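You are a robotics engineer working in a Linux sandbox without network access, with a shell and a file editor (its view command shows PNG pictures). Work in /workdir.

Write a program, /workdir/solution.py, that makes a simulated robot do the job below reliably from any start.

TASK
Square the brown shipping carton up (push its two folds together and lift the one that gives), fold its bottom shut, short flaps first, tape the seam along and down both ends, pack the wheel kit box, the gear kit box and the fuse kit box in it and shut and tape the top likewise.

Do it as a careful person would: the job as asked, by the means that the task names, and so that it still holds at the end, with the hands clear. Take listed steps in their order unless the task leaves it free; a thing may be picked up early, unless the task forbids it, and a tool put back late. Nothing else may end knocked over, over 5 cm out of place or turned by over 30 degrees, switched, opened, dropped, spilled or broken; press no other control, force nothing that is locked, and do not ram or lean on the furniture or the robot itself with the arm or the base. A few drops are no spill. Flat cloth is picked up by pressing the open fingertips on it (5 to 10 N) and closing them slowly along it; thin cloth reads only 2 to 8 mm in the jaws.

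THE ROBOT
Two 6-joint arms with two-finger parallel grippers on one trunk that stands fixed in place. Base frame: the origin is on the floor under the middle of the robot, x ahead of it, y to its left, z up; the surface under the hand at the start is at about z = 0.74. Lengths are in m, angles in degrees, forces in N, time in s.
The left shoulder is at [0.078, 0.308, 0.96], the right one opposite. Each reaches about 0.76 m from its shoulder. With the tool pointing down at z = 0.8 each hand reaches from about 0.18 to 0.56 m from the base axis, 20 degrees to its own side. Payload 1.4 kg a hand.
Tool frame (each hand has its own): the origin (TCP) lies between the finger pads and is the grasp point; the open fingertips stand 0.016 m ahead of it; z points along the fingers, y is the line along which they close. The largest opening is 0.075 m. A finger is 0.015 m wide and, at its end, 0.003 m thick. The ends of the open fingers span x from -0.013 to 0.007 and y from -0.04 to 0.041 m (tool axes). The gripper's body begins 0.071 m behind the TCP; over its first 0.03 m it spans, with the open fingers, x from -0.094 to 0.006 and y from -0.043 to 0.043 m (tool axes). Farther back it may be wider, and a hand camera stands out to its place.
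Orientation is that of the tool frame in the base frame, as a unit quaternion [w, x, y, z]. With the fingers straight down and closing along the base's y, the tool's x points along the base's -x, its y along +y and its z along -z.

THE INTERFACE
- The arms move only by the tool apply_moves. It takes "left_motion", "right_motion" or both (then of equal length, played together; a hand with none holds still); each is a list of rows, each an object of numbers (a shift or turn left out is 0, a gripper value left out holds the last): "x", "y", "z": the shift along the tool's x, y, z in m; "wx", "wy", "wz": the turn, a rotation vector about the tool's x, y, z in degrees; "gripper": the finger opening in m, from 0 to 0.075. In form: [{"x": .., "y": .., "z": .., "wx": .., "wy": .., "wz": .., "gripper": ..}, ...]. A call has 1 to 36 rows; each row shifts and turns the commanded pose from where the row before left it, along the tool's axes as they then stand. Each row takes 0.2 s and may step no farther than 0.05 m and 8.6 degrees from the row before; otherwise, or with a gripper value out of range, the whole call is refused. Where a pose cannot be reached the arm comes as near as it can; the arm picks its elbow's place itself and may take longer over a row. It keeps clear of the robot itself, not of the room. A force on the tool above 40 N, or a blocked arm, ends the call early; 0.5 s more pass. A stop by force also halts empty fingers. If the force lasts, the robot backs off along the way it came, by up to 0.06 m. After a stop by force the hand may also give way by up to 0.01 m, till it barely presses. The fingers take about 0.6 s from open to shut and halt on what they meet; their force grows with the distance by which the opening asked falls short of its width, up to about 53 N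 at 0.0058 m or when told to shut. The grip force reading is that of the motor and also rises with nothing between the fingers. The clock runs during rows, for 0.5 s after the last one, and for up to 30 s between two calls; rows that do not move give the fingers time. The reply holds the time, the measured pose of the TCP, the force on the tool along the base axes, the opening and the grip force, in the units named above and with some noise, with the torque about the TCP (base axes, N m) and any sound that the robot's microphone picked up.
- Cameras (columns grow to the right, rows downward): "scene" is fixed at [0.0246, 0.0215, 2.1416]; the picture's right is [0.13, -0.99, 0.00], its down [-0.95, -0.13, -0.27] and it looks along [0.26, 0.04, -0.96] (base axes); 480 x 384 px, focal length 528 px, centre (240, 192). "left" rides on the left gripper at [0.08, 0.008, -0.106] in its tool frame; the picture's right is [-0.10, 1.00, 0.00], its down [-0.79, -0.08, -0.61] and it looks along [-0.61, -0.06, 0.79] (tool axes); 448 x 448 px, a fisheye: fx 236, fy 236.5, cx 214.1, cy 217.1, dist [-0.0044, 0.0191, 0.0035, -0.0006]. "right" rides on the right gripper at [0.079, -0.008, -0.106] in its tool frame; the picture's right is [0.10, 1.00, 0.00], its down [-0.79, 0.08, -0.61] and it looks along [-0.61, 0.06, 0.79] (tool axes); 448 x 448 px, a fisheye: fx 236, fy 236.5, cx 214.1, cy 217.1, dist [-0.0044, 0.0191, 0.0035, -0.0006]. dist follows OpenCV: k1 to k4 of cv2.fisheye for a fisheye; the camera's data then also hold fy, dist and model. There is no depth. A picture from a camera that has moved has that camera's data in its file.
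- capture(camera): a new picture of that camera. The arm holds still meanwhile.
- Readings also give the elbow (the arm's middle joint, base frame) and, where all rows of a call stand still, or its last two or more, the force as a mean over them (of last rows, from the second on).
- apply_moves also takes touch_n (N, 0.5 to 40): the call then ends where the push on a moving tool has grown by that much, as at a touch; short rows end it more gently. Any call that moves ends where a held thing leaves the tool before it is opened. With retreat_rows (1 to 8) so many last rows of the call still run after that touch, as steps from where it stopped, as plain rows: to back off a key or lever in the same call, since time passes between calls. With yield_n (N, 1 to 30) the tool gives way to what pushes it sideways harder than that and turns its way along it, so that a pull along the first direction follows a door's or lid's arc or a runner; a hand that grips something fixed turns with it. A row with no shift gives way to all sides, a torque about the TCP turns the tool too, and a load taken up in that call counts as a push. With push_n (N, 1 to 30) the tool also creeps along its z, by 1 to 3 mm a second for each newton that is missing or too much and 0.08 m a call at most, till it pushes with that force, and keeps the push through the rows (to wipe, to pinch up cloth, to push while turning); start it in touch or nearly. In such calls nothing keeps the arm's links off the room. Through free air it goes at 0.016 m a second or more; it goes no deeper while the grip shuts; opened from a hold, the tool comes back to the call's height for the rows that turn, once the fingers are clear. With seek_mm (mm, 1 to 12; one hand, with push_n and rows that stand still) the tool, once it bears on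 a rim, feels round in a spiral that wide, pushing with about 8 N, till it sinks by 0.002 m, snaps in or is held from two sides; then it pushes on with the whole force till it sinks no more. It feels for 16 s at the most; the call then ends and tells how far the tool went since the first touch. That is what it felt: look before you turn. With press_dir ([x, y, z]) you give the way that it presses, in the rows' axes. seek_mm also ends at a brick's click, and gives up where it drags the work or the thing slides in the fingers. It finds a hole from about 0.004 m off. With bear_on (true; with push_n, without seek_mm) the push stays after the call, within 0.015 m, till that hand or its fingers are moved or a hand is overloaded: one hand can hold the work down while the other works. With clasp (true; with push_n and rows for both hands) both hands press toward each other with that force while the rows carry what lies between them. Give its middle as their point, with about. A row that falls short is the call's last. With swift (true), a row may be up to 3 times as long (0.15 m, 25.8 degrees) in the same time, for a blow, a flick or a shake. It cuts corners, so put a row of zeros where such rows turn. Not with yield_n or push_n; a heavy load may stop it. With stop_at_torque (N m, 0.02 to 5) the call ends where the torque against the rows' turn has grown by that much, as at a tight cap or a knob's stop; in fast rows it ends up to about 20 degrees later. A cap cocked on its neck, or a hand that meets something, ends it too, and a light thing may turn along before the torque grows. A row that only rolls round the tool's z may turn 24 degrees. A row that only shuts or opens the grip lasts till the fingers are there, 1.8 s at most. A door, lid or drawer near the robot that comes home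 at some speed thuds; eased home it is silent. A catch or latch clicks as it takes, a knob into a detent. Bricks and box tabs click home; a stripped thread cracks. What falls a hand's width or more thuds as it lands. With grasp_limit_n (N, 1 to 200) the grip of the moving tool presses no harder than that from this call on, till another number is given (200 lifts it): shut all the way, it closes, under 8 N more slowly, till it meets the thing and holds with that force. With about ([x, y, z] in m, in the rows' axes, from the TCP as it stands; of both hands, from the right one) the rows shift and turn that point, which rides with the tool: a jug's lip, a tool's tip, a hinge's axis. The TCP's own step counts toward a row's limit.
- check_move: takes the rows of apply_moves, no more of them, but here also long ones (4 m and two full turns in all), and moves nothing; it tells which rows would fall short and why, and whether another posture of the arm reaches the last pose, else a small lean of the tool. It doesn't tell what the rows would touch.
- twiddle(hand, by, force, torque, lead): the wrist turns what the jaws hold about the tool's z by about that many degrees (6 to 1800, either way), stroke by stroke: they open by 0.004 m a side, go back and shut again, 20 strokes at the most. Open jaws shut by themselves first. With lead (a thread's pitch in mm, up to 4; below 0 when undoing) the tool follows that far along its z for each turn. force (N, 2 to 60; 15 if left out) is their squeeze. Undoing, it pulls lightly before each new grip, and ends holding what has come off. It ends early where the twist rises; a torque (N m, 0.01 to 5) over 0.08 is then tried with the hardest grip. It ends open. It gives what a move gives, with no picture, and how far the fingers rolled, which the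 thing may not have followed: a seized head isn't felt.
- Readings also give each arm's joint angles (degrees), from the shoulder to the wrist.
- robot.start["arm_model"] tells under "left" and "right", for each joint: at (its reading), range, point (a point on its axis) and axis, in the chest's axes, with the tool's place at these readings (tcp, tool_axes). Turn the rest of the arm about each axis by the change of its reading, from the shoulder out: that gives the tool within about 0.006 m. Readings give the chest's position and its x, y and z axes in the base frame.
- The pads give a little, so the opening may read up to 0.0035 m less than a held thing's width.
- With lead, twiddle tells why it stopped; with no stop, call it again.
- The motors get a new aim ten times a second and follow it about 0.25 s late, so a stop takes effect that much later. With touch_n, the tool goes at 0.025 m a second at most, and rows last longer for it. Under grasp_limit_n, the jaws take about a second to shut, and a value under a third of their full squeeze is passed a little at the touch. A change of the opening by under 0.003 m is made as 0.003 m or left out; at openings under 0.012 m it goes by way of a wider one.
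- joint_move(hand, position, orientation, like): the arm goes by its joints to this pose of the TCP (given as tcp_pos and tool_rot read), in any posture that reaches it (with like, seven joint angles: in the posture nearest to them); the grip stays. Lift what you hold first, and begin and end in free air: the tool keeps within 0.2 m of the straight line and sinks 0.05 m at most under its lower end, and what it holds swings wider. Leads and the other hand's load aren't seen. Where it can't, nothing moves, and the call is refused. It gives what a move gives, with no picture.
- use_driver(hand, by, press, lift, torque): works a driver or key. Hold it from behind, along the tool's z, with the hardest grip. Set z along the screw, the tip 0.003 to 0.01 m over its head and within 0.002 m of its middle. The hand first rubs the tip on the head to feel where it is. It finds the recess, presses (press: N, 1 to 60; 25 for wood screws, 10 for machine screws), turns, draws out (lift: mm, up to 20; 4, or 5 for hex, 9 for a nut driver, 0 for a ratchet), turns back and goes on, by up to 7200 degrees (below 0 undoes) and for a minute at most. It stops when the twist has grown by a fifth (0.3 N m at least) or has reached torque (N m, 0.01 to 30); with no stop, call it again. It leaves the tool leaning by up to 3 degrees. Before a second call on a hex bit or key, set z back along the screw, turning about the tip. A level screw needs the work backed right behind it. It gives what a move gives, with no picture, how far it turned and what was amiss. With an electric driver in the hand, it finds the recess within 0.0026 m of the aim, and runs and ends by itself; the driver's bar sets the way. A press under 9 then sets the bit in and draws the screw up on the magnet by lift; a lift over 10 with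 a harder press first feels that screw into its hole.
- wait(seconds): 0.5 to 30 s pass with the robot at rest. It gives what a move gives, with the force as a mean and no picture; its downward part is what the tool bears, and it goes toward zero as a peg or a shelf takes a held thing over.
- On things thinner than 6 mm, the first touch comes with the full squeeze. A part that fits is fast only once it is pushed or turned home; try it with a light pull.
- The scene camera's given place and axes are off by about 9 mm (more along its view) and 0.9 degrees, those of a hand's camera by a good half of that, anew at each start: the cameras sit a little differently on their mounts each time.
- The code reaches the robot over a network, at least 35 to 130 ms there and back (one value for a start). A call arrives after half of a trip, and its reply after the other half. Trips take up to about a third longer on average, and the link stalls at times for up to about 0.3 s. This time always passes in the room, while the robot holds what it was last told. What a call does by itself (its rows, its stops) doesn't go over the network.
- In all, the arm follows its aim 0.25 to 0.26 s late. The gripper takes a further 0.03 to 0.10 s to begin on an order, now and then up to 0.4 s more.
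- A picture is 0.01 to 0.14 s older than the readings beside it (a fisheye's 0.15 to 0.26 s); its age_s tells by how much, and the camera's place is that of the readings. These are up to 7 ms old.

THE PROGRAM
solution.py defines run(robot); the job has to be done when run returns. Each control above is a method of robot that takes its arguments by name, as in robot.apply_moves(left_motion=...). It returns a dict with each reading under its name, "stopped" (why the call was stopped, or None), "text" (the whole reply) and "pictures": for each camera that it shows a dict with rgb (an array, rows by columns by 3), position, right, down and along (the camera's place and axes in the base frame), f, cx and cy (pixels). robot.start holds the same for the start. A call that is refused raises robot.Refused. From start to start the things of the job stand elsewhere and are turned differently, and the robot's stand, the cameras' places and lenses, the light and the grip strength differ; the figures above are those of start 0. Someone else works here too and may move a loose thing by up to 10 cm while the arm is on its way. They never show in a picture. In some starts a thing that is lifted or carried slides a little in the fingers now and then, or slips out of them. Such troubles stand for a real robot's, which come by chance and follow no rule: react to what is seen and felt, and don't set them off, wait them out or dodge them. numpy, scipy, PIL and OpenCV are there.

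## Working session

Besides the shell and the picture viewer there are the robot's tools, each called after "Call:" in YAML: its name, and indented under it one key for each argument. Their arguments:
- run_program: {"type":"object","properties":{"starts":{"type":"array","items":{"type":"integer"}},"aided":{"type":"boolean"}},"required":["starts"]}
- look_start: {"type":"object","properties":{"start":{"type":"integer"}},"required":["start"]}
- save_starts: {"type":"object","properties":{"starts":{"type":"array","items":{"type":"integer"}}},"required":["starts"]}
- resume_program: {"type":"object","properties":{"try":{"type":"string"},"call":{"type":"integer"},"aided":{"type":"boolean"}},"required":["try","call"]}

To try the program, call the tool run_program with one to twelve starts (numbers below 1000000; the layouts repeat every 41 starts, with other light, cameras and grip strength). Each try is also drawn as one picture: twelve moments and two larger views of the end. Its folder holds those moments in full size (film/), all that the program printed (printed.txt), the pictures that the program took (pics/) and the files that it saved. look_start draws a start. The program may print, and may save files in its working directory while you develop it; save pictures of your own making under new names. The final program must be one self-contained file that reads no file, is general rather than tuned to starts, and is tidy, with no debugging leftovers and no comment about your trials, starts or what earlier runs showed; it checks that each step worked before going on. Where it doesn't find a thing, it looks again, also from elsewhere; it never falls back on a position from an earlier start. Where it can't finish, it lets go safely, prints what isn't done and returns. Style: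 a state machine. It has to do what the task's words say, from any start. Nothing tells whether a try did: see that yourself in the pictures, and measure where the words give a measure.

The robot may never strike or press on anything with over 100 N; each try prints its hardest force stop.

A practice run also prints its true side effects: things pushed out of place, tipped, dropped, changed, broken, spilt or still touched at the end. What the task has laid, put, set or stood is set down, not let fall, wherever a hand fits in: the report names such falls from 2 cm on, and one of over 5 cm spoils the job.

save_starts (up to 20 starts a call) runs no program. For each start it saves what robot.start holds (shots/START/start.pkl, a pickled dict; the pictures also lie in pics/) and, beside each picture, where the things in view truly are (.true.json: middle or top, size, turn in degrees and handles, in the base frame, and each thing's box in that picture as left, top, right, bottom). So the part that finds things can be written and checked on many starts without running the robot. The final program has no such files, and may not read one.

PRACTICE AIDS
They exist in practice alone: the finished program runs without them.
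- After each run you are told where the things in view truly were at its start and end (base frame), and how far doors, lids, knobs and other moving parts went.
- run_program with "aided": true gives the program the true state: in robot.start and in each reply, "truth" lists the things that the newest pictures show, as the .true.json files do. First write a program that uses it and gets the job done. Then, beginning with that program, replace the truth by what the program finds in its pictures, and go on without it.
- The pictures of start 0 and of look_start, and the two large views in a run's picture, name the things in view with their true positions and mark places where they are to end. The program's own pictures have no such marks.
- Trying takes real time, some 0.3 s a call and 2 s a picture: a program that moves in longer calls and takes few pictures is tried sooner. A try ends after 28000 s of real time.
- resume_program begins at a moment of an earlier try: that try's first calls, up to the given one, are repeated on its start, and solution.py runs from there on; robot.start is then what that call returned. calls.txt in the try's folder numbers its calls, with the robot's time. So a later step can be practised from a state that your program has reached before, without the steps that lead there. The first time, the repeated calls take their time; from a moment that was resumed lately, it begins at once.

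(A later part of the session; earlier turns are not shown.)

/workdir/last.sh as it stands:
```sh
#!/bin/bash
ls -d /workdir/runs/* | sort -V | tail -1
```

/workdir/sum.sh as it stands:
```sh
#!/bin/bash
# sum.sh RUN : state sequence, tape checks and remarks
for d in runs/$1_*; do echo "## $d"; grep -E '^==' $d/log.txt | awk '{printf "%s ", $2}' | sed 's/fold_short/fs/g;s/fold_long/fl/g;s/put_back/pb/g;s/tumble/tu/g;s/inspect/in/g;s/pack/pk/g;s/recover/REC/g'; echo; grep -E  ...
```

```bash
cd /workdir && cat src/f_job.py && ./sum.sh 068
```

```text
# ---------------------------------------------------------------- the job

SURVEY = {
    'left': [(16, 41, 49, 66, 58, 82), (22, 16, 136, -15, 45, 77), (-8, 2, 117, 65, 48, 97), (64, 1, 98, 78, 142, 82),
             (69, -29, 108, 72, 130, 59), (47, 14, 123, 21, 131, -51), (41, 29, 93, 69, 91, -89), (-8, 23, 77, 69, 45, -59)],
    'right': [(-31, 0, 146, 9, 54, 84), (39, -23, 120, 71, 141, 40), (-23, 44, 73, 77, 58, 46), (-6, 43, 40, 79, 115, 37),
              (13, 30, 88, 79, 127, -56), (30, 4, 115, 58, 128, -90), (9, 17, 76, 75, 59, -69), (-25, 24, 80, 65, 70, -67)]}
BERTHS = [(0.033, -0.03, 10, 0.022, -3), (-0.033, 0.0, -5, 0.0, 0), (0.033, 0.058, 9, -0.023, 18)]
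SIGHT = unit([-0.2, 0, 1])
STANCES = [{'left': (-20, 24), 'right': (20, 24)}, {'left': (10, 33), 'right': (50, 33)}]
LIMITS = dict(survey=3, look=120, decide=200, lay=12, open=8, square=4, tumble=9, fold_short=16, fold_long=16, tape=6,
              inspect=6, put_back=8, pack=24, recover=12)


class Job:
    """The state machine. Each state is a method that returns the next one; `decide` picks it by what was last seen."""

    def __init__(self, robot):
        self.rig, self.tries = Rig(robot), collections.Counter()
        self.carton, self.gun, self.kits = Carton(), Gun(), kits()
        self.before, self.mat, self.gun_home, self.taped, self.packed = None, None, None, 0, 0

    def run(self):
        state = self.survey
        while state and self.tries[state.__name__] < LIMITS[state.__name__]:
            self.tries[state.__name__] += 1
            try:
                state = state()
            except Trouble as trouble:
                print('%s: %s' % (state.__name__, trouble))
                state = self.recover
        if state:
            self.give_up()

    # ------------------------------------------------------------ seeing

    def viewpoint(self, hand, target, turn, pitch, distance):
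        """The tool's pose whose camera shows the target, as nearly at that turn, pitch and distance as the arm can."""
        camera, pitches = self.rig.arms[hand].mount.p, sorted(range(0, 61, 3), key=lambda other: abs(other - pitch))
        for share, farther, pitch in itertools.product((1, 0.7, 0.4, 0), (1, 0.85, 1.2), pitches):
            R = down(azimuth(target - shoulder(hand)) + share * turn, pitch)
            goal = Pose(target - R @ (camera + farther * distance * SIGHT), R)
            if reachable({hand: goal}, margin=5):
                return goal
        raise Trouble('the %s hand cannot look at %s' % (hand, np.round(target, 2)))

    def views_of(self, target, stance, distance=0.42):
        self.rig.move({hand: self.viewpoint(hand, target, *stance[hand], distance) for hand in stance},
                      grip=dict.fromkeys(stance, 0.075), rest=SETTLE, **TRAVEL)
        return [self.rig.view(hand) for hand in stance]

    def survey(self):
        """Look around with both hands, calibrate the arms by the pictures and find the things in them."""
        rig, views, roll = self.rig, [], 8 * (self.tries['survey'] - 1) * np.eye(6)[5]
        for pair in zip(*SURVEY.values()):
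            rig.move({hand: forward(hand, q + roll) for hand, q in zip(HANDS, pair)}, rest=SETTLE, **TRAVEL)
            views += [rig.view(hand) for hand in HANDS]
        errors, share = calibrate(views, {hand: arm.mount for hand, arm in rig.arms.items()})
        for hand, arm in rig.arms.items():
            arm.errors = errors[hand]
        for view in views:
            view.pose = camera_pose(view.hand, view.q, rig.arms[view.hand].mount, errors[view.hand])
        self.carton, self.gun, *anchors = (thing.found(views) for thing in (self.carton, self.gun, *self.kits))
        rows = [[kit.but(pose=anchor.pose).moved(kit.seat - anchor.seat).snapped(views, 0.016, 6) for kit in self.kits]
                for anchor in anchors]
        self.kits = max(rows, key=lambda row: sum(kit.fit for kit in row))
        if share < 0.3 or min(self.carton.fit, self.gun.fit, np.mean([kit.fit for kit in self.kits])) < Thing.sure / 2:
            return self.survey
        self.mat = np.median([kit.pose.p - kit.seat for kit in self.kits], 0)
        return self.look

    def look(self):
        """Find the carton: as the last step was to leave it, or as it was before that step."""
        views, aim = [], self.carton
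        for stance in STANCES:
            views += self.views_of(aim.pose.p, stance)
            seen = self.carton.refined(views)
            if seen.fit < 1.25 * seen.sure:
                seen = best([seen] + [guess.refined(views, 60) for guess in (self.carton, self.before) if guess])
            if seen.fit < seen.sure:
                seen = best([seen] + [self.carton.moved(side * 0.2 * Y).refined(views, 30) for side in (1, -1)])
            if seen.fit > 1.25 * seen.sure and seen.near(aim, 0.05, 180):
                break
            aim = seen if seen.fit > seen.sure else aim
        if seen.fit < seen.sure:
            raise Trouble('the carton is not to be seen')
        self.carton = self.before = seen.folded(90, slice(self.taped)).rested()
        return self.decide

    def find(self, hand, thing):
        """Look for a kit box or the gun where it should be, then around there and from elsewhere."""
        views, target, thing = [], thing.pose.p, thing.but(screens=self.carton.pose.at(self.carton.panels()))
        for stance, distance in (((0, 8), 0.32), ((25, 25), 0.4), ((-25, 35), 0.42)):
            views += self.views_of(target, {hand: stance}, distance)
            seen = thing.refined(views)
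            if seen.fit < 1.5 * seen.sure:
                seen = best([seen, self.settled(thing.found(views)).checked(views)])
            if seen.fit > seen.sure:
                return seen
        raise Trouble('the %s is not to be seen' % thing.name)

    def settled(self, thing):
        """The thing at the height of what it stands on."""
        if not isinstance(thing, Kit):
            return thing
        padded = self.carton.holds(thing) or (np.abs(thing.pose.p - self.mat)[:2] < (0.14, 0.075)).all()
        return thing.moved((TABLE + 0.008 * padded - thing.pose.p[2]) * Z)

    # ------------------------------------------------------------ deciding

    def place(self, step):
        """Where the carton, a kit or the gun is to be for a step: within reach, and clear of the other things."""
        x, y, _ = self.mat
        near, left, right = max(x - 0.1, 0.39), min(y - 0.22, -0.05), max(y - 0.44, self.gun.pose.p[1] + 0.26, -0.28)
        return np.array({'spin': (x - 0.07, y - 0.35), 'square': (max(x - 0.125, 0.39), y - 0.395),
                         'tumble': (max(x - 0.08, 0.39), left), 'fold': (near, left),
                         'tape': (max(near, 0.44), min(y - 0.225, -0.145)), 'pack': (near, right),
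                         'stage': (max(x - 0.155, 0.31), self.carton.pose.p[1] + (0.23, 0.235, 0.28)[self.packed % 3]),
                         'gun': (max(x - 0.07, 0.42), y - 0.64)}[step])

    def astray(self, step, yaw, distance=0.02, turn=5):
        return (np.linalg.norm(self.carton.pose.p[:2] - self.place(step)) > distance
                or abs(wrap(self.carton.yaw - yaw, 360 if self.carton.spread < 10 else 180)) > turn)

    def decide(self):
        carton = self.carton
        if self.rig.heard['snap']:
            return self.inspect
        if carton.spread < 10:
            return self.lay if self.astray('square', 90) else self.open
        if carton.turns == 0 and abs(carton.spread - 90) > 5:
            return self.square
        if self.gun_home and (self.taped == 2 or carton.turns != (1, 3)[self.taped]):
            return self.put_back
        if self.taped == 2:
            return None
        if carton.turns != (1, 3)[self.taped]:
            return self.tumble
        if self.taped and self.packed < 3:
            return self.pack
        return self.fold_short if min(carton.bends(Y, -Y)) < 70 and max(carton.bends(X, -X)) < 30 else self.fold_long

    # ------------------------------------------------------------ the steps

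    def lay(self):
        turn = wrap(90 - self.carton.yaw)
        self.carton = slide(self.rig, self.carton, self.place('spin' if abs(turn) > 40 else 'square'), np.clip(turn, -40, 40))
        return self.look

    def open(self):
        self.carton = prise(self.rig, self.carton, min(24 + self.tries['open'], 27))
        return self.look

    def square(self):
        self.carton = square(self.rig, self.carton, 135, 6 * self.tries['square'])
        return self.look

    def tumble(self):
        if self.carton.turns == 1 and self.astray('fold', 90, 0.06, 12):
            self.carton = shift(self.rig, self.carton, self.place('fold'), 90)
        else:
            self.carton = tumble(self.rig, self.carton, self.place('tumble'))
        return self.look

    def fold_short(self):
        fresh = [side for side in (-Y, Y) if self.carton.bends(side)[0] < 35]
        if self.astray('fold', 90, 0.04, 10):
            self.carton = shift(self.rig, self.carton, self.place('fold'), 90)
        elif fresh:
            self.carton = crease(self.rig, self.carton, fresh[0], 0.5)
        else:
            self.carton = overfold(self.rig, self.carton, 8)
        return self.look

    def fold_long(self):
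        fresh = [side for side in (-X, X) if self.carton.bends(side)[0] < 38]
        if self.astray('tape', 128, 0.02, 4.5):
            self.carton = shift(self.rig, self.carton, self.place('tape'), 127)
        elif fresh:
            self.carton = crease(self.rig, self.carton, fresh[0], 4)
        else:
            return self.tape
        return self.look

    def take_gun(self, grasp):
        self.gun = take(self.rig, 'right', self.gun, grasp)
        self.gun_home = self.gun_home or self.gun

    def move_gun(self, after):
        grasp = turning_grasp(self.gun, after)
        self.take_gun(grasp)
        self.rig.move(*({'right': carried(at, grasp, 0.012)} for at in (self.gun, after)), step=0.015, turn=4)
        self.gun = put(self.rig, after, after.rise, 0.058)

    def tape(self):
        """Lay the gun ready if need be, hold the long flaps shut with the left hand and tape with the right one."""
        rig, wall = self.rig, self.mat[1] - 0.885
        self.carton = hold_shut(rig, self.carton)
        self.gun = self.find('right', self.gun)
        if not handy(self.gun, wall, 3):
            self.move_gun(handy_place(self.gun, self.place('gun'), wall))
            self.gun = self.find('right', self.gun)
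        self.take_gun(TAPING_GRASP)
        low, high = carried(self.gun, TAPING_GRASP, 0.07), eased('right', carried(self.gun.moved(0.03 * Y), TAPING_GRASP, 0.2))
        rig.move({'right': low}, {'right': high}, step=0.02)
        tape(rig, self.carton)
        rig.move({'right': high}, arc=True, step=0.04, turn=6)
        rig.move({'right': low}, step=0.02)
        put(rig, self.gun, self.gun.rise, 0.058)
        return self.inspect

    def inspect(self):
        """The seam counts as taped if it stays shut and the tape was heard to be cut. Tape that hardly shows is doubled."""
        self.carton = self.carton.sealed(self.taped + 1)
        self.look()
        views = (self.views_of(self.carton.site.at((0, 0.06, 0.05)), {'left': (0, 33)}, 0.36)
                 + self.views_of(self.carton.site.at((0, -0.112, 0.03)), {'right': (75, 20)}, 0.3))
        shut = min(self.carton.bends(X, -X)) > 70
        faint = (self.carton.tape_contrast(views) < 0.055).any() and self.tries['inspect'] < 2
        if shut and self.rig.heard['snap'] and not faint:
            self.taped, self.tries['inspect'] = self.taped + 1, 0
        self.carton = self.carton.sealed(self.taped)
        self.rig.heard.clear()
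        return self.decide

    def put_back(self):
        self.gun = self.find('right', self.gun)
        if self.gun.near(self.gun_home, 0.02, 10):
            self.gun_home = None
            return self.look
        self.move_gun(self.gun_home)
        return self.put_back

    def pack(self):
        """Bring the next kit box a step nearer to its berth. One that was lost over the carton may lie in it unseen."""
        if self.astray('pack', 90, 0.03, 8):
            self.carton = shift(self.rig, self.carton, self.place('pack'), 90)
            return self.look
        kit, berth = self.kits[self.packed], BERTHS[self.packed]

        def in_reach():
            return self.carton.holds(kit) or (kit.pose.p[1] > self.place('stage')[1] - 0.016 and
                                              reachable({'right': carried(kit.headed(90), grasp_of(kit, *berth[3:]), 0.015)}))

        hand = 'right' if in_reach() else 'left'
        self.rig.move({other: PARK[other] for other in HANDS if other != hand}, **TRAVEL)
        try:
            kit = self.find(hand, kit)
        except Trouble:
            if not self.carton.holds(kit):
                raise
        self.kits[self.packed] = kit
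        if not self.carton.holds(kit):
            if in_reach() != (hand == 'right'):
                return self.pack
            if hand == 'left':
                self.kits[self.packed] = hand_over(self.rig, kit, self.carton, self.place('stage'))
                return self.pack
            kit = self.kits[self.packed] = stow(self.rig, kit, self.carton, berth)
        self.look()
        self.packed += self.carton.holds(kit)
        return self.decide

    # ------------------------------------------------------------ when something goes wrong

    def recover(self):
        """Draw the hands back. What one of them still holds goes back; what it has lost is sought below it."""
        rig = self.rig
        if rig.held and abs(rig.width(rig.held[0]) - rig.held[1].width) > 0.008:
            (hand, thing, grasp), rig.held = rig.held, None
            lost = self.settled(thing.moved(((rig.pose(hand) @ grasp.inverse()).p - thing.pose.p) * [1, 1, 0]))
            if isinstance(thing, Kit):
                self.kits[self.packed] = lost
            else:
                self.gun = lost
        withdraw(rig)
        if rig.held:
            hand, thing, grasp = rig.held
            rig.move(raised({hand: rig.goal(hand)}, max(1.0 - rig.goal(hand).p[2], 0)))
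            rig.move({hand: eased(hand, carried(thing, grasp, 0.2))}, arc=True, step=0.04, turn=6)
            put(rig, thing, thing.rise)
        return self.survey if self.mat is None else self.look

    def give_up(self):
        with contextlib.suppress(Trouble):
            self.recover()
        steps = ['squaring the carton up', 'shutting and taping its bottom', *('packing the ' + kit.name for kit in self.kits),
                 'shutting and taping its top']
        done = (self.carton.turns > 0) + self.taped + self.packed
        print('Not done: ' + ', '.join(steps[done:] + ['putting the tape gun back'] * bool(self.gun_home)))


def run(robot):
    Job(robot).run()
## runs/068_start121
survey lay open square tu fs fs fs fl fl fl fl tape in pb pb tu REC tu REC tu REC tu REC tu REC tu REC tu REC tu REC give_up REC end 
  tape [0.241 0.241 0.138 nan] {'rip': 12, 'snap': 1}
!! tumble: the right hand cannot reach [ 0.58 -0.32  0.91]
!! tumble: the right hand cannot reach [ 0.58 -0.32  0.91]
!! tumble: the right hand cannot reach [ 0.58 -0.32  0.91]
!! tumble: the right hand cannot reach [ 0.58 -0.32  0.91]
!! tumble: the right hand cannot reach [ 0.58 -0.32  0.91]
!! tumble: the right hand cannot reach [ 0.58 -0.32  0.91]
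!! tumble: the right hand cannot reach [ 0.58 -0.32  0.91]
!! tumble: the right hand cannot reach [ 0.58 -0.32  0.91]
!! Not done: packing the wheel kit box, packing the gear kit box, packing the fuse kit box, shutting and taping its top
## runs/068_start142
survey lay open square tu fs fs fs fl fl fl fl fl tape in pb pb tu tu tu pk pk pk pk REC pk REC pk REC pk REC pk REC pk REC pk REC pk REC pk REC pk REC pk REC pk REC pk give_up REC end 
  tape [0.203 0.203 0.118 nan] {'rip': 15, 'snap': 1}
!! pack: the fingers missed the gear kit box
!! pack: the fingers missed the gear kit box
!! pack: the fingers missed the gear kit box
!! pack: the fingers missed the gear kit box
!! pack: the fingers missed the gear kit box
!! pack: the fingers missed the gear kit box
!! pack: the fingers missed the gear kit box
!! pack: the fingers missed the gear kit box
   >> #427 left hand out of reach, approached as far as the arm can: row 1 (row 1: the arm can't take that pose from this posture; short by 0.0 m and 4.0 degrees)
!! pack: an arm fell short
!! pack: the fingers missed the gear kit box
!! pack: the gear kit box is out of reach
!! pack: the gear kit box is out of reach
!! pack: the gear kit box is out of reach
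!! Not done: packing the gear kit box, packing the fuse kit box, shutting and taping its top
## runs/068_start49
survey lay lay open square tu fs fs fs fl fl fl fl tape in pb pb tu tu tu pk pk pk pk pk pk pk fs fs fs fs fl fl fl fl tape in pb pb end 
  tape [0.304 0.304 0.311 nan] {'rip': 13, 'snap': 1}
   >> #474 rrrsnap, rip
  tape [0.242 0.242 0.243 0.298] {'rip': 15, 'snap': 2}
## runs/068_start53
survey lay open square tu fs fs fs fl fl fl fl tape in pb pb tu tu tu pk pk pk pk pk pk pk fs fs fs fs fl fl fl fl tape REC fl fl tape in pb pb end 
  tape [0.180 0.180 0.073 nan] {'rip': 12, 'snap': 1}
!! tape: the tape has not taken on the end wall
   >> #496 rsnap, rip
   >> #497 snap, rrip
   >> #502 rrrsnap, rip
  tape [0.167 0.167 0.107 0.084] {'rip': 13, 'snap': 4}
## runs/068_start62
survey lay lay open square tu fs fs fs fl fl fl fl tape in pb pb tu tu tu pk pk pk pk pk pk pk fs fs fs fs fl fl fl fl tape in pb pb end 
  tape [0.245 0.245 0.136 nan] {'rip': 12, 'snap': 1}
   >> #472 rrrsnap, rip
  tape [0.186 0.186 0.164 0.273] {'rip': 13, 'snap': 2}
## runs/068_start64
survey lay lay open square tu fs fs fs fl fl fl fl fl tape REC fl tape REC fl fl tape REC fl tape REC fl tape REC fl tape in pb pb tu tu tu pk pk pk pk REC pk pk pk pk pk pk fs fs fs fs fl fl fl REC REC REC fl fl REC give_up REC end 
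!! tape: the tape has not taken on the end wall
!! tape: the tape has not taken on the end wall
!! tape: the tape has not taken on the end wall
!! tape: the tape has not taken on the end wall
!! tape: the tape has not taken on the end wall
  tape [0.202 0.202 0.080 nan] {'rip': 13, 'snap': 1}
!! pack: the wheel kit box is no longer where it was
   >> #635 right hand out of reach, approached as far as the arm can: row 1 (row 1: the arm would meet the other arm; short by 0.004 m and 1.0 degrees)
!! fold_long: an arm fell short
!! recover: it found no way there; nothing moved
!! recover: it found no way there; nothing moved
   >> #659 left hand out of reach, approached as far as the arm can: row 3 (row 3: the arm would meet the other arm; short by 0.005 m and 1.0 degrees)
!! fold_long: an arm fell short
!! Not done: shutting and taping its top
## runs/068_start78
survey lay lay open square tu fs fs fs fl fl fl fl fl tape in pb pb tu tu tu pk pk REC pk pk pk pk pk pk fs fs fs fs fl fl fl fl tape in pb pb end 
  tape [0.200 0.200 0.077 nan] {'rip': 13, 'snap': 1}
!! pack: the fingers missed the wheel kit box
   >> #499 snap, rip
  tape [0.177 0.177 0.104 0.282] {'rip': 14, 'snap': 2}
## runs/068_start80
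survey lay open square tu fs fs fs fl fl fl fl tape in pb pb tu tu tu pk pk pk pk pk pk pk fs fs fs fs fl fl fl fl tape in pb pb end 
  tape [0.155 0.155 0.115 nan] {'rip': 10, 'snap': 1}
   >> #467 snap, rsnap, rip
  tape [0.207 0.207 0.140 0.288] {'rip': 16, 'snap': 3}
```

```bash
cd /workdir && sed -n '315,400p' src/d_things.py; echo ------; sed -n '1,125p' src/e_skills.py
```

```text
        other = self.moved(change[:3] / 1000, change[3])
        if self.spread < 10:
            return other
        flaps = self.flaps.copy()
        flaps[self.turns // 2] += change[5:] * (self.turns % 2)
        other = other.but(spread=np.clip(self.spread + change[4], 12, 135), flaps=flaps)
        return other.moved((other.rested().pose.p - self.rested().pose.p) * Z)

    def change_from(self, other):
        return np.r_[1000 * (self.pose.p - other.pose.p)[:2], 1000 * (self.pose.p - self.rested().pose.p)[2],
                     wrap(self.yaw - other.yaw), self.spread - other.spread, (self.flaps - other.flaps)[self.turns // 2]]

    def likelihood(self, views, expected, rough=False):
        return self.evidence(views, rough)[0] - self.WEIGHTS @ np.log1p((self.change_from(expected) / self.LEEWAY) ** 2)

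    def drawn_in(self, views, expected, width):
        """One step toward the edges that the pictures show within `width` pixels of its own."""
        points, directions = dotted(self.pose.at(self.lines()), self.spacing)
        others = [dotted(other.pose.at(other.lines()), self.spacing)[0] for other in map(self.varied, 0.1 * np.eye(9))]
        offsets, change = np.linspace(-width, width, 4 * width + 1)[:, None], self.change_from(expected)
        pull = 10 * self.WEIGHTS / (self.LEEWAY ** 2 + change ** 2)
        normal, target = np.diag(pull + 0.02), -pull * change
        for view in views:
            free = self.unhidden(points, view) & view.shows(points)
            at, way, across = view.crossing(points[free], directions[free])
            support = view.sample(way, at[:, None] + offsets * across[:, None])
            odds = np.exp(6 * support - 2 * (offsets / width) ** 2)
            miss, weight = (odds * offsets).sum(0) / odds.sum(0), np.maximum((odds * support).sum(0) / odds.sum(0), 0)
            slope = np.array([10 * ((view.project(other[free]) - at) * across).sum(0) for other in others])
            normal, target = normal + (slope * weight) @ slope.T, target + (slope * weight) @ miss
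        return self.varied(np.linalg.solve(normal, target))

    def fitted(self, views, expected):
        carton = self
        for width in (6, 4, 3):
            carton = carton.drawn_in(views, expected, width)
        for wall in range(4 if self.turns % 2 else 0):
            bent = [carton.folded(angle, (self.turns // 2, wall)) for angle in range(-6, 105, 6)]
            carton = max([carton] + bent, key=lambda c: c.likelihood(views, expected))
        for width in (3, 2, 2):
            carton = carton.drawn_in(views, expected, width)
        return carton.rated(views)

    def refined(self, views, swing=15):
        guesses = self.nearby(views, 0.008, 14, 3, swing // 3, count=6)
        for change in (-12, 12) if self.spread > 10 else ():
            guesses += self.varied(change * np.eye(9)[4]).nearby(views, 0.008, 4, 3, 4, count=2)
        guesses.sort(key=lambda guess: -guess.likelihood(views, self, True))
        return max((guess.fitted(views, self) for guess in [self] + guesses[:3]), key=lambda guess: guess.likelihood(views, self))

    def holds(self, kit):
        return (np.abs(self.site.local(kit.pose.p)[:2]) < (self.WIDTH / 2, self.LENGTH / 2)).all()

    def tape_contrast(self, views):
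        """By how much the seam's two halves and the two end walls below it differ in tint from the card beside them."""
        stretches = [((0, side * y, 0.054) for y in (0.03, 0.06, 0.09)) for side in (1, -1)]
        stretches += [((0, side * 0.112, z) for z in (0.025, 0.032, 0.039)) for side in (1, -1)]
        contrasts = []
        for stretch, normal in zip(stretches, (Z, Z, Y, -Y)):
            points = self.site.at(np.array(list(stretch))[:, None] + np.outer((-0.012, 0.012, -0.05, 0.05), X))
            facing = [view for view in views if unit(view.pose.p - points[1, 0]) @ self.site.R @ normal > 0.3]
            tints = [np.diff(np.log(view.colours(points) + 12)) for view in facing if view.shows(points).all()]
            contrasts.append(max((np.linalg.norm(t[:, :2] - t[:, 2:], axis=-1).mean() for t in tints), default=np.nan))
        return np.array(contrasts)


def kits():
    return [Kit('wheel kit box', (0.09, 0.055, 0.034), 215, 0), Kit('gear kit box', (0.095, 0.052, 0.04), 20, 0.09),
            Kit('fuse kit box', (0.075, 0.045, 0.028), 125, -0.09)]
------


# ---------------------------------------------------------------- squaring the carton up and moving it

SHUT, OPEN = dict.fromkeys(HANDS, 0.0), dict.fromkeys(HANDS, 0.075)
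TRAVEL = dict(arc=True, step=0.05, turn=8)
SETTLE = 4  # rows at rest before a picture, which is older than the readings
PARK = {'left': Pose((0.3, 0.42, 1.03), down(0, 20)), 'right': Pose((0.33, -0.36, 1.08), down(0, 20))}


def reachable(*keys, margin=3):
    return all(inverse(hand, goal)[1] > margin for key in keys for hand, goal in key.items())


def eased(hand, goal, about=None):
    """The goal, leant about the fingertips (or that point) toward the shoulder as far as the arm needs to reach it."""
    about = goal.at(TIP) if about is None else about
    axis = np.cross(about - shoulder(hand), Z)
    leant = (Pose(about, rot(axis, angle)) @ goal.shifted(-about) for angle in range(0, 61, 3))
    return next((pose for pose in leant if reachable({hand: pose}, margin=5)), goal)


def easy(key):
    return {hand: eased(hand, goal) for hand, goal in key.items()}


def raised(key, by):
    return easy({hand: goal.free().shifted(by * Z) for hand, goal in key.items()})


def pointing(hand, points):
    """The most upright way for the fingers to touch all of these points, or None."""
    for pitch in range(10, 56, 5):
        R = down(azimuth(np.mean(points, 0) - shoulder(hand)), pitch)
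        if reachable(*({hand: touch(point, R)} for point in points), margin=12):
            return R


def drag(rig, paths, press):
    """Press the shut fingertips on the first point of their path and draw them along it."""
    tools = {hand: pointing(hand, path) for hand, path in paths.items()}
    if any(R is None for R in tools.values()):
        raise Trouble('the fingertips cannot reach there')
    pulls = {hand: np.vstack([np.zeros(3), -0.55 * unit(np.diff(path, axis=0) + 1e-9)]) for hand, path in paths.items()}
    keys = [{hand: touch(paths[hand][k], R, force=press * (Z + pulls[hand][k])) for hand, R in tools.items()} for k in range(5)]
    rig.move(raised(keys[0], 0.05), grip=dict.fromkeys(tools, 0.0), **TRAVEL)
    rig.move(raised(keys[0], 0.01), *keys, step=0.012, turn=3, rest=1)
    rig.move(raised(keys[-1], 0.01), raised(keys[-1], 0.06))


def slide(rig, carton, place, turn):
    """Slide the flat carton to the place and turn it."""
    way = heading(90 - turn / 2)
    arm = way * min(np.array([0.155, 0.095]) / np.maximum(np.abs(way @ carton.pose.R)[::2], 1e-6))

    def tracks(arms, turn):
        return {hand: [carton.moved(t * (place - carton.pose.p), t * turn).pose.at(arm @ carton.pose.R)
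                       for t in np.linspace(0, 1, 5)] for hand, arm in arms.items()}

    place = np.r_[place[:2], carton.pose.p[2]]
    paths = tracks({'left': arm, 'right': -arm}, turn)
    if pointing('left', paths['left']) is None:
        paths, turn = tracks({'right': np.zeros(3)}, 0), 0
    drag(rig, paths, 6)
    return carton.moved(place - carton.pose.p, turn)


def ridge(angle):
    """Where the fold that gives is, from the carton's foot, at that spread."""
    return np.array([0, -Carton.LENGTH / 2 - Carton.WIDTH * cos(angle), Carton.WIDTH * sin(angle)])


def block(lean, force, gap=0.0):
    """The left fingertips on the table, beside the fold that stays down. They chatter if they slide tip first, so
    they wait there for the right hand to bring the carton up to them."""
    return touch((0, Carton.LENGTH / 2 + 0.005 + gap, 0), down(0, 15, -lean), force=(0, force, 5.5))


def prise(rig, carton, push):
    """Push the two folds together and lift the right one. If they come no nearer, the carton is laid down again."""
    def hands(angle, force, gap=0.0):
        tip = ridge(angle) - (0, 0.005 + gap, np.interp(angle, [0, 8, 90], [0, 0.003, 0.02]))
        tool = down(0, 15, np.interp(angle, [8, 45, 100], [-3, 5, 20]))
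        back = max(force - (np.interp(force, [10, 20], [10, 3]) if angle == 0 else 3), 0)
        return carton.foot.key(left=block(35 + max(angle - 30, 0) / 5, back, max(gap - 0.022, 0)),
                               right=touch(tip, tool, force=(0, -force, 3 if angle == 0 else -1.5)))

    def span():
        return np.linalg.norm(rig.pose('left').at(TIP) - rig.pose('right').at(TIP))

    carton = carton.moved(0.01 * carton.site.R[:, 1])
    rig.move(raised(hands(0, 0, 0.022), 0.05), grip=SHUT, **TRAVEL)
    rig.move(raised(hands(0, 0, 0.022), 0.006), hands(0, 0, 0.022), *(hands(0, force) for force in range(3, 18)), step=0.01)
    flat = span()
    rig.move(*(hands(0, force) for force in range(18, push + 1)), hands(8, push), hands(16, 0.8 * push), step=0.005)
    rig.move(hands(26, 10), hands(40, 6), hands(55, 3.5), step=0.012)
    if span() < flat - 0.025:
        carton = carton.opened(45)
        rig.move(*(hands(angle, 3.5) for angle in (70, 85, 100)), step=0.012)
        rig.move(*(hands(angle, 0) for angle in (85, 70, 55, 40)), hands(30, 0, 0.03), step=0.02)
    else:
        rig.move(*(hands(angle, 3) for angle in (40, 25, 5)), hands(5, 0, 0.03), step=0.02)
    rig.move(raised(hands(60, 0, 0.085), 0.04))
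    return carton


def square(rig, carton, most, hold):
    """Straddle the upper right fold and bend the walls past square, since they spring back."""
    def fork(angle, effort=1.0):
        lead = min(0.012, 0.025 * cos(angle) / sin(angle)) - 0.003
        tip = ridge(angle) + (0, lead, np.interp(angle, [70, 95], [-0.012, -0.02]))
        goal = touch(tip, down(0, 15, 25), (0, -0.03, 0.016),
                     -effort * np.interp(angle, [45, 70, 100, 135], [0, 2.5, 3.5, 2]) * Y)
        return goal.loaded(goal.at((0, 0.03, 0.016)), effort * np.interp(angle, [85, 105, 135], [0, 7, 6]) * Z)

    carton = carton.moved(0.008 * carton.site.R[:, 1])
    foot, first = carton.foot, carton.spread
    away = foot.key(left=block(48, 0), right=fork(first, 0).shifted(-0.033 * Y))
    rig.move(raised(away, 0.06), grip={'left': 0.0, 'right': 0.06}, **TRAVEL)
    rig.move(raised(away, 0.006), foot.key(left=block(48, 0), right=fork(first, 0).shifted(-0.02 * Y)),
             *(foot.key(left=block(48, 1.5), right=fork(a)) for a in np.linspace(first, 105, 7)), step=0.012)
    rig.move(foot.key(left=block(48, 0, 0.04).free().shifted(0.03 * Z)),
             foot.key(left=block(35, 0, 0.14).free().shifted(0.16 * Z)))
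    rig.move(*(foot.key(right=fork(a)) for a in np.linspace(110, most, 5)), step=0.01)
    rig.wait(hold)
```

```bash
cd /workdir && cat src/a_arms.py src/b_rig.py
```

```text
import collections
import contextlib
import copy
import functools
import itertools
import math
import re

import cv2
import numpy as np
from scipy import ndimage
from scipy.spatial.distance import cdist
from scipy.spatial.transform import Rotation

# ---------------------------------------------------------------- geometry

X, Y, Z = np.eye(3)
DOWN = np.diag([-1.0, 1.0, -1.0])


def unit(v):
    v = np.asarray(v, float)
    return v / np.linalg.norm(v, axis=-1, keepdims=True)


def turned(degrees):
    return cv2.Rodrigues(np.radians(np.asarray(degrees, float)))[0]


def rot(axis, degrees):
    return turned(unit(axis) * degrees)


def rotvec(R):
    return np.degrees(Rotation.from_matrix(R).as_rotvec())


def sin(degrees):
    return math.sin(math.radians(degrees))


def cos(degrees):
    return math.cos(math.radians(degrees))


def heading(degrees):
    return np.array([cos(degrees), sin(degrees), 0.0])


def azimuth(v):
    return math.degrees(math.atan2(v[1], v[0]))


def wrap(degrees, period=360):
    return (degrees + period / 2) % period - period / 2


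def down(yaw=0.0, pitch=0.0, side=0.0):
    """Fingers down, then leaning to the left by side and forward by pitch, then turned by yaw."""
    return rot(Z, yaw) @ rot(Y, -pitch) @ rot(X, side) @ DOWN


class Pose:
    """A place and an orientation; as a goal of the tool, also the wrench (about the TCP) that it is to bear there."""

    def __init__(self, p, R, wrench=None):
        self.p, self.R = np.asarray(p, float), R
        self.wrench = np.zeros(6) if wrench is None else wrench

    def __matmul__(self, other):
        return Pose(self.at(other.p), self.R @ other.R, (other.wrench.reshape(2, 3) @ self.R.T).ravel())

    def key(self, **goals):
        """The hands' goals, given in these axes, in those of the base."""
        return {hand: self @ goal for hand, goal in goals.items()}

    def inverse(self):
        return Pose(-self.p @ self.R, self.R.T)

    def at(self, local):
        return self.p + np.asarray(local, float) @ self.R.T

    def local(self, points):
        return (points - self.p) @ self.R

    def loaded(self, point, force):
        return Pose(self.p, self.R, self.wrench + np.r_[force, np.cross(point - self.p, force)])

    def shifted(self, by):
        return Pose(self.p + by, self.R, self.wrench)

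    def free(self):
        return Pose(self.p, self.R)

    def toward(self, other, t):
        return Pose(self.p + t * (other.p - self.p), self.R @ turned(t * rotvec(self.R.T @ other.R)),
                    self.wrench + t * (other.wrench - self.wrench))


class Trouble(Exception):
    """A step did not go as planned."""


# ---------------------------------------------------------------- the arms

HANDS = ('left', 'right')
SIDE = {'left': 1, 'right': -1}
TIP = (0, 0, 0.016)
JOINT_RANGE = np.array([[-148, 148], [-88, 118], [29, 174], [-87.5, 87.5], [3, 177], [-117, 117]])
UPPER_ARM, FOREARM, FOREARM_BEND, WRIST = 0.264, 0.25224, 13.76, 0.0738
HAND = np.array([0.044, 0.0, 0.1667])
HAND_WEIGHT, HAND_CENTRE = 12.0, (-0.035, 0, -0.125)
SOFTNESS = np.degrees(1 / np.array([70.0, 68.0, 65.0, 13.0, 12.0, 10.0]))  # of the motors, degrees per N m
GIVE = np.array([0.07, 0.07, 0.07, 1.0, 1.0, 1.0])  # behind the motors, unseen in the readings
FRICTION = np.array([0.36, 0.95, 0.95, 1.05, 0.85, 0.82])  # degrees by which a moving joint trails
PLAY = np.array([0.15, 0.05, 0.0, 0.2, 0.26, 0.38])
SAG = np.array([0.0, 0.0, 0.25, 0.0, 0.0, 0.0])


def shoulder(hand):
    return np.array([0.06, 0.3 * SIDE[hand], 0.96])


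def links(hand, q):
    """Joint places, joint axes and the tool's pose at the joint angles q."""
    s = -SIDE[hand]
    R = rot(Z, s * q[0])
    across = R[:, 1]
    points = [shoulder(hand), shoulder(hand) + 0.02 * R[:, 0]]
    for angle, bend, length in zip(q[1:4], (0, FOREARM_BEND, 0), (UPPER_ARM, FOREARM, WRIST)):
        R = R @ rot(Y, angle)
        points.append(points[-1] + length * R @ [-sin(bend), 0, cos(bend)])
    tool = R @ rot(X, s * (q[4] - 90)) @ rot(Z, s * q[5])
    axes = [s * Z, across, across, across, s * R[:, 0], s * tool[:, 2]]
    return np.array(points + points[-1:]), np.array(axes), Pose(points[-1] + tool @ HAND, tool)


def forward(hand, q):
    return links(hand, q)[2]


def inverse(hand, pose):
    """Joint angles for a tool pose, and by how many degrees they stay within their ranges."""
    s = -SIDE[hand]
    w = pose.at(-HAND) - shoulder(hand)
    yaw = azimuth(w)
    pitch, a, b = Rotation.from_matrix(rot(Z, -yaw) @ pose.R).as_euler('YXZ', degrees=True)
    if pitch < -30:
        pitch += 360
    out = math.hypot(w[0], w[1]) - 0.02 - WRIST * sin(pitch)
    up = w[2] - WRIST * cos(pitch)
    span = math.hypot(out, up)
    bend = math.acos(np.clip((span ** 2 - UPPER_ARM ** 2 - FOREARM ** 2) / (2 * UPPER_ARM * FOREARM), -1, 1))
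    lift = math.atan2(out, up) - math.atan2(FOREARM * math.sin(bend), UPPER_ARM + FOREARM * math.cos(bend))
    q = np.array([s * yaw, math.degrees(lift), math.degrees(bend) + FOREARM_BEND, 0.0, 90 + s * a, s * b])
    q[3] = pitch - q[1] - q[2]
    margin = min((q - JOINT_RANGE[:, 0]).min(), (JOINT_RANGE[:, 1] - q).min(), (UPPER_ARM + FOREARM - span) * 1000)
    return q, margin


def bending(hand, q, wrench):
    """By how many degrees a load on the tool turns each motor, and how far each joint gives besides."""
    points, axes, tool = links(hand, q)
    load = np.cross(axes, tool.p - points) @ wrench[:3] + axes @ wrench[3:]
    weight = -HAND_WEIGHT * np.cross(axes, tool.at(HAND_CENTRE) - points)[:, 2]
    return SOFTNESS * load, GIVE * (load + weight)


def touch(point, R, local=TIP, force=(0, 0, 0)):
    """The goal at which the tool's own point `local` lies at `point` and bears `force` there."""
    point = np.asarray(point, float)
    return Pose(point - R @ np.asarray(local, float), R).loaded(point, np.asarray(force, float))


def read_pose(reading, hand):
    w, x, y, z = reading[hand + '_tool_rot']
    return Pose(reading[hand + '_tcp_pos'], Rotation.from_quat([x, y, z, w]).as_matrix())


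def picture_pose(picture):
    axes = np.column_stack([picture['right'], picture['down'], picture['along']])
    return Pose(picture['position'], Rotation.from_matrix(axes).as_matrix())


Order = collections.namedtuple('Order', 'sent aim drag goal')


class Arm:
    """Turns goals for the true tool into orders, which lead it by the joints' errors, friction and give."""

    def __init__(self, hand, start):
        self.hand, self.errors, self.opening = hand, np.zeros(12), 0.075
        self.mount = read_pose(start, hand).inverse() @ picture_pose(start['pictures'][hand])
        self.order = None
        self.stand(read_pose(start, hand))

    def stand(self, sent):
        q = inverse(self.hand, sent)[0]
        self.order = Order(sent, q, np.zeros(6), forward(self.hand, q + self.errors[:6]))

    def joints(self, read):
        """The joint angles behind a reading of the tool, but for the errors of their zeros."""
        q = inverse(self.hand, read)[0]
        return q + bending(self.hand, q, self.order.goal.wrench)[1] - PLAY * self.order.drag

    def orders(self, goals):
        out = [self.order]
        for goal in goals:
            q, margin = inverse(self.hand, goal)
            if margin < -5:
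                raise Trouble('the %s hand cannot reach %s' % (self.hand, np.round(goal.p, 2)))
            aim = q - self.errors[:6] - sum(bending(self.hand, q, goal.wrench))
            drag = np.clip(out[-1].drag + (aim - out[-1].aim) / 0.25, -1, 1)
            sent = forward(self.hand, np.clip(aim + (FRICTION + PLAY) * drag - SAG, *JOINT_RANGE.T))
            out.append(Order(sent, aim, drag, goal))
        return out


def steps(a, b, step, turn):
    return max(np.linalg.norm(b.p - a.p) / step, np.linalg.norm(rotvec(a.R.T @ b.R)) / turn)


class Rig:
    """The robot: both arms, their grippers and their cameras."""

    def __init__(self, robot):
        self.robot, self.reading, self.heard, self.held = robot, robot.start, collections.Counter(), None
        self.arms = {hand: Arm(hand, robot.start) for hand in HANDS}

    def goal(self, hand):
        return self.arms[hand].order.goal

    def pose(self, hand):
        arm = self.arms[hand]
        return forward(hand, arm.joints(read_pose(self.reading, hand)) + arm.errors[:6])

    def width(self, hand):
        return self.reading[hand + '_grip_width']

    def call(self, control, **arguments):
        try:
            self.reading = getattr(self.robot, control)(**arguments)
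            self.heard.update(re.findall(r'\b(rip|snap)\b', self.reading['text']))
            problem = self.reading['stopped'] or ('out of reach' in self.reading['text'] and 'an arm fell short')
        except self.robot.Refused as refusal:
            problem = str(refusal)
        if problem:
            for hand, arm in self.arms.items():
                arm.stand(read_pose(self.reading, hand))
            raise Trouble(problem)

    def path(self, keys, step, turn, arc):
        here = {hand: self.goal(hand) for key in keys for hand in key}
        path = {hand: [] for hand in here}
        for key in keys:
            there = {**here, **key}
            rows = max(max(steps(here[h], there[h], step, turn),
                           np.linalg.norm(there[h].wrench[:3] - here[h].wrench[:3]) / 2, 1) for h in here)
            ends = {h: (inverse(h, here[h])[0], inverse(h, there[h])[0]) for h in here}
            if arc:
                rows = max(rows, *(np.abs(b - a).max() / turn for a, b in ends.values()))
            for t in np.linspace(0, 1, math.ceil(rows) + 1)[1:]:
                for hand, (a, b) in ends.items():
                    pose = here[hand].toward(there[hand], t)
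                    on = forward(hand, a + t * (b - a)) if arc and t < 1 else pose
                    path[hand].append(Pose(on.p, on.R, pose.wrench))
            here = there
        return path

    def move(self, *keys, step=0.025, turn=6.0, arc=False, grip=None, rest=0, **options):
        """Go through the keys ({hand: goal}), straight or (arc) by the joints, and stand for `rest` rows."""
        path = self.path(keys, step, turn, arc)
        plans = {hand: self.arms[hand].orders(goals + goals[-1:] * rest) for hand, goals in path.items()}
        for hand, opening in (grip or {}).items():
            self.arms[hand].opening = opening
        rows = []
        for before, after in itertools.pairwise(zip(*plans.values())):
            parts = math.ceil(max(1, *(steps(a.sent, b.sent, 0.048, 8.3) for a, b in zip(before, after))))
            rows += [[b._replace(sent=a.sent.toward(b.sent, k / parts)) for a, b in zip(before, after)]
                     for k in range(1, parts + 1)]
        size = math.ceil(len(rows) / math.ceil(len(rows) / 36))
        for first in range(0, len(rows), size):
            self.send(dict(zip(plans, zip(*rows[first:first + size]))), options)

    def send(self, orders, options):
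        motion = {}
        for hand, column in orders.items():
            arm, rows = self.arms[hand], []
            for order in column:
                step, arm.order = arm.order.sent.inverse() @ order.sent, order
                numbers = map(float, (*step.p, *rotvec(step.R), arm.opening))
                rows.append(dict(zip(('x', 'y', 'z', 'wx', 'wy', 'wz', 'gripper'), numbers)))
            motion[hand + '_motion'] = rows
        self.call('apply_moves', **motion, **options)

    def regain(self, hand):
        """After a stop, and in free air: send the arm to an absolute pose, so that its command is known again."""
        sent = self.arms[hand].order.sent
        x, y, z, w = Rotation.from_matrix(sent.R).as_quat().tolist()
        self.call('joint_move', hand=hand, position=sent.p.tolist(), orientation=[w, x, y, z])

    def grip(self, hand, opening, limit=200):
        self.arms[hand].opening = opening
        self.call('apply_moves', **{hand + '_motion': [{'gripper': opening}]}, grasp_limit_n=limit)
        return self.width(hand)

    def wait(self, seconds):
        self.call('wait', seconds=seconds)

    def view(self, hand):
        arm, picture = self.arms[hand], self.robot.capture(camera=hand)['pictures'][hand]
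        view = View(picture, hand, arm.joints(picture_pose(picture) @ arm.mount.inverse()))
        view.pose = camera_pose(hand, view.q, arm.mount, arm.errors)
        return view
```

```bash
cd /workdir && cat lg2.sh; ls runs/068_start121 | head -30; ./lg2.sh 'tape|inspect|put_back|tumble' runs/068_start121 | head -70 | cut -c1-260
```

```text
#!/bin/bash
# lg2.sh regex [run] : short log plus the call lines that match
d=${2:-$(./last.sh)}; awk -v r="$1" '!/^  \. /||$0~r' $d/log.txt | sed 's/^ *\. //;s/^ *//' | cut -c1-170
calls.txt
ck_102.pkl
ck_105.pkl
ck_117.pkl
ck_120.pkl
ck_131.pkl
ck_134.pkl
ck_189.pkl
ck_200.pkl
ck_214.pkl
ck_216.pkl
ck_219.pkl
ck_220.pkl
ck_223.pkl
ck_226.pkl
ck_227.pkl
ck_230.pkl
ck_233.pkl
ck_234.pkl
ck_237.pkl
ck_24.pkl
ck_240.pkl
ck_241.pkl
ck_244.pkl
ck_247.pkl
ck_248.pkl
ck_251.pkl
ck_254.pkl
ck_255.pkl
ck_258.pkl
== survey #0 t0
f car [0.375 -0.135 0.742] y90 t0 sp2 -- e[-1 -4] -1 fit0.22
f tap [0.380 -0.420 0.765] y10 e[-4 -5] -1 fit0.44
f whe [0.375 0.285 0.744] y-90 e[3 -8] 2 fit0.16
f gea [0.467 0.285 0.744] y-90 e[-1 -15] 0 fit0.16
f fus [0.287 0.285 0.744] y-90 e[8 -6] 0 fit0.24
gauge [-0.000 -0.002 -0.004] -0.8
r car [0.373 -0.142 0.742] y89 t0 sp2 -- e[-1 3] 0 fit0.39
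== lay #27 t65
r car [0.390 -0.123 0.743] y91 t0 sp2 -- e[-1 0] -0 fit0.39
== open #33 t76
r car [0.395 -0.091 0.785] y92 t0 sp37 -- e[1 1] 0 s-2 f[0 0 0 0] fit0.37
== square #43 t104
r car [0.391 -0.016 0.815] y92 t0 sp91 -- e[2 1] -0 s-0 f[0 0 0 0] fit0.36
== tumble #53 t134
#54 tumble:14 l p[0.352 0.141 0.906] e[-6 2 -6] er[1 2 0] F[3 -2 0] ff[0 0 0] g0
#54 tumble:14 r p[0.361 -0.172 0.907] e[-5 0 -5] er[-1 2 0] F[4 0 0] ff[0 0 0] g0
#55 tumble:15 l p[0.347 0.125 0.799] e[-11 6 -12] er[1 3 0] F[1 1 1] ff[0 0 0] g0
#55 tumble:15 r p[0.354 -0.152 0.802] e[-12 0 -10] er[0 3 0] F[2 -2 2] ff[0 0 0] g0
#56 tumble:16 l p[0.361 0.101 0.811] e[2 2 -1] er[0 0 0] F[0 9 -1] ff[0 5 0] g0
#56 tumble:16 r p[0.366 -0.133 0.810] e[0 -1 -2] er[0 0 0] F[-2 -9 -1] ff[0 -5 0] g0
#57 tumble:17 l p[0.384 0.065 0.922] e[-3 -1 -2] er[1 0 -1] F[-9 5 -2] ff[0 5 0] g0
#57 tumble:17 r p[0.385 -0.165 0.922] e[-2 1 -1] er[-1 0 1] F[-7 -3 -2] ff[0 -5 0] g0
#58 tumble:19 l p[0.383 0.069 0.893] e[-4 0 -1] er[0 0 0] F[0 0 0] ff[0 0 0] g0
#58 tumble:19 r p[0.384 -0.166 0.895] e[-3 3 1] er[0 0 0] F[-5 1 -2] ff[0 0 0] g0
#59 tumble:20 l p[0.386 0.115 0.995] e[-1 -1 2] er[0 0 0] F[4 0 3] ff[0 0 0] g0
#59 tumble:20 r p[0.387 -0.216 0.993] e[-1 0 0] er[0 -1 0] F[5 0 3] ff[0 0 0] g0
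r car [0.373 -0.050 0.862] y92 t1 sp86 -- e[0 0] -1 s1 f[0 3 0 5] fit0.31
== fold_short #62 t157
r car [0.372 -0.048 0.862] y91 t1 sp87 [1 -2 46 0]- e[0 0] -1 s1 f[-1 5 14 4] fit0.29
== fold_short #77 t181
r car [0.372 -0.048 0.862] y92 t1 sp88 [49 -2 46 -1]- e[1 1] -1 s0 f[5 4 14 4] fit0.30
== fold_short #91 t205
r car [0.372 -0.047 0.862] y92 t1 sp88 [98 -2 98 -1]- e[0 1] -1 s0 f[0 1 1 5] fit0.32
== fold_long #98 t231
r car [0.438 -0.145 0.862] y128 t1 sp87 [98 -1 97 -1]- e[2 1] 0 s-0 f[-1 4 5 5] fit0.37
== fold_long #105 t255
r car [0.435 -0.148 0.862] y128 t1 sp87 [98 -1 97 52]- e[1 -3] -1 s-1 f[5 8 12 6] fit0.32
== fold_long #120 t284
r car [0.428 -0.152 0.862] y131 t1 sp88 [98 52 97 52]- e[3 0] -1 s-0 f[3 2 12 3] fit0.42
== fold_long #134 t310
== tape #134 t310
r tap [0.374 -0.427 0.765] y9 e[-1 2] 0 fit0.62
c tap [0.374 -0.427 0.765] y9 e[-4 0] -0 fit0.51
c tap [0.374 -0.426 0.765] y9 e[-6 -2] -1 fit0.49
r tap [0.398 -0.393 0.765] y35 e[2 2] -0 fit0.63
c tap [0.398 -0.393 0.765] y35 e[2 1] -1 fit0.58
c tap [0.398 -0.392 0.765] y34 e[3 1] -1 fit0.41
#160 tape:10 r p[0.372 -0.403 0.951] e[-1 -1 1] er[0 0 0] F[-1 -1 -7] ff[0 0 -4] g22
#161 tape:5 r p[0.573 -0.305 1.203] e[-7 1 5] er[1 0 -1] F[-9 4 -12] ff[0 0 -4] g22
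inhand tape:5 [-17 -5 1] tilt 94/90
#163 tape:6 r p[0.577 -0.307 1.042] e[-3 -1 -3] er[0 1 0] F[9 -4 -2] ff[0 0 -4] g22
>> #164 rrip
#164 tape:7 r p[0.547 -0.271 1.111] e[-4 1 -1] er[1 1 0] F[8 -4 1] ff[0 0 -4] g22
>> #165 rrrip
#165 tape:11 r p[0.460 -0.167 1.107] e[0 -3 -9] er[-1 0 0] F[5 0 5] ff[0 0 4] g22
#166 tape:13 l p[0.403 -0.123 0.940] e[0 -4 -3] er[-1 0 1] F[0 0 -3] ff[0 0 0] g52
#167 tape:14 l p[0.462 -0.014 0.954] e[4 4 -1] er[1 0 1] F[-9 2 -2] ff[0 0 0] g0
#168 tape:15 l p[0.415 -0.041 0.914] e[-11 4 -4] er[0 2 -1] F[0 4 24] ff[0 0 16] g0
>> #169 rrrrrip
#169 tape:16 r p[0.294 0.027 1.036] e[-2 -4 -9] er[-2 1 0] F[0 -6 2] ff[0 0 4] g22
>> #170 rrip
#170 tape:17 r p[0.288 0.026 0.982] e[12 -28 -4] er[-9 -3 -5] F[-1 6 -4] ff[-4 5 -4] g22
#171 tape:21 r p[0.297 0.017 0.997] e[11 -26 -3] er[-8 -3 -4] F[-1 4 -6] ff[-3 4 -4] g22
#172 tape:21 r p[0.304 0.010 1.006] e[11 -25 -2] er[-8 -3 -4] F[0 5 -6] ff[-3 4 -4] g22
#173 tape:21 r p[0.310 0.001 1.012] e[11 -26 -3] er[-8 -3 -4] F[0 3 -6] ff[-3 4 -4] g22
#174 tape:21 r p[0.318 -0.008 1.020] e[11 -26 -2] er[-8 -3 -4] F[-1 2 -8] ff[-3 4 -4] g22
#175 tape:21 r p[0.326 -0.018 1.026] e[12 -27 -2] er[-8 -3 -4] F[-1 2 -7] ff[-3 4 -4] g22
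#176 tape:21 r p[0.335 -0.028 1.032] e[12 -27 0] er[-7 -3 -4] F[-1 2 -6] ff[-3 4 -4] g22
>> #177 snap
```

```bash
cd /workdir && ./lg2.sh 'tape|inspect|put_back|tumble' runs/068_start121 | sed -n '70,110p' | cut -c1-260; ls runs/068_start121 | grep -v ck_; ls runs/068_start121/film
```

```text
>> #177 snap
#177 tape:21 r p[0.343 -0.037 1.036] e[13 -28 0] er[-7 -3 -4] F[0 2 -8] ff[-3 4 -4] g22
#178 tape:22 r p[0.268 0.061 1.011] e[-3 2 -1] er[0 0 1] F[0 -6 -5] ff[0 0 -4] g22
#179 tape:23 l p[0.428 -0.045 0.958] e[2 0 -1] er[0 0 1] F[0 0 -3] ff[0 0 0] g0
#180 tape:24 l p[0.309 0.419 1.020] e[3 -1 5] er[0 -2 1] F[3 1 3] ff[0 0 0] g0
#181 tape:25 r p[0.578 -0.310 1.202] e[-2 -4 4] er[-1 -1 -1] F[-7 2 -12] ff[0 0 -4] g22
inhand tape:25 [-13 -7 3] tilt 94/90
#183 tape:12 r p[0.368 -0.400 0.950] e[-4 2 0] er[0 0 1] F[5 -3 -2] ff[0 0 -4] g22
#184 tape:13 r p[0.367 -0.423 0.819] e[-5 9 -1] er[2 0 0] F[0 0 -3] ff[0 0 -4] g22
== inspect #189 t441
r car [0.493 -0.188 0.862] y141 t1 sp88 [98 90 97 90]- e[-4 -3] -2 s1 f[-8 2 -7 -1] fit0.25
r car [0.493 -0.188 0.862] y141 t1 sp88 [98 90 97 90]- e[-4 -3] -2 s1 f[-8 2 -7 -1] fit0.25
r car [0.493 -0.188 0.862] y141 t1 sp88 [98 90 97 90]- e[2 1] -1 s-1 f[-1 -28 8 -7] fit0.20
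r car [0.493 -0.188 0.862] y141 t1 sp88 [98 90 97 90]- e[3 0] -1 s1 f[-8 1 -7 0] fit0.35
tape [0.241 0.241 0.138 nan] {'rip': 12, 'snap': 1}
== put_back #200 t484
r tap [0.392 -0.397 0.765] y36 e[-1 2] -0 fit0.62
c tap [0.392 -0.397 0.765] y36 e[-4 -4] -1 fit0.57
c tap [0.391 -0.396 0.765] y35 e[-4 -6] -0 fit0.46
== put_back #214 t505
r tap [0.371 -0.430 0.765] y7 e[2 1] 0 fit0.62
r car [0.493 -0.188 0.862] y141 t1 sp88 [98 90 97 90]- e[2 1] -1 s0 f[-9 1 -7 0] fit0.32
== tumble #219 t511
!! tumble: the right hand cannot reach [ 0.58 -0.32  0.91]
== recover #220 t521
r car [0.493 -0.188 0.862] y141 t1 sp88 [98 90 97 90]- e[3 2] -0 s-1 f[-9 1 -7 0] fit0.34
== tumble #226 t529
!! tumble: the right hand cannot reach [ 0.58 -0.32  0.91]
== recover #227 t538
r car [0.493 -0.188 0.862] y141 t1 sp88 [98 90 97 90]- e[2 1] -0 s-2 f[-9 2 -7 0] fit0.31
== tumble #233 t546
!! tumble: the right hand cannot reach [ 0.58 -0.32  0.91]
== recover #234 t555
r car [0.493 -0.188 0.862] y141 t1 sp88 [98 90 97 90]- e[2 2] -0 s-2 f[-11 2 -7 0] fit0.31
== tumble #240 t563
!! tumble: the right hand cannot reach [ 0.58 -0.32  0.91]
== recover #241 t573
r car [0.493 -0.188 0.862] y141 t1 sp88 [98 90 97 90]- e[2 2] -0 s-2 f[-11 2 -7 0] fit0.31
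== tumble #247 t580
!! tumble: the right hand cannot reach [ 0.58 -0.32  0.91]
== recover #248 t590
calls.txt
film
film.png
log.txt
looks.pkl
pics
printed.txt
solution.py
00_0s.png
01_25s.png
02_80s.png
03_99s.png
04_134s.png
05_174s.png
06_225s.png
07_284s.png
08_353s.png
09_417s.png
10_523s.png
11_655s.png
```

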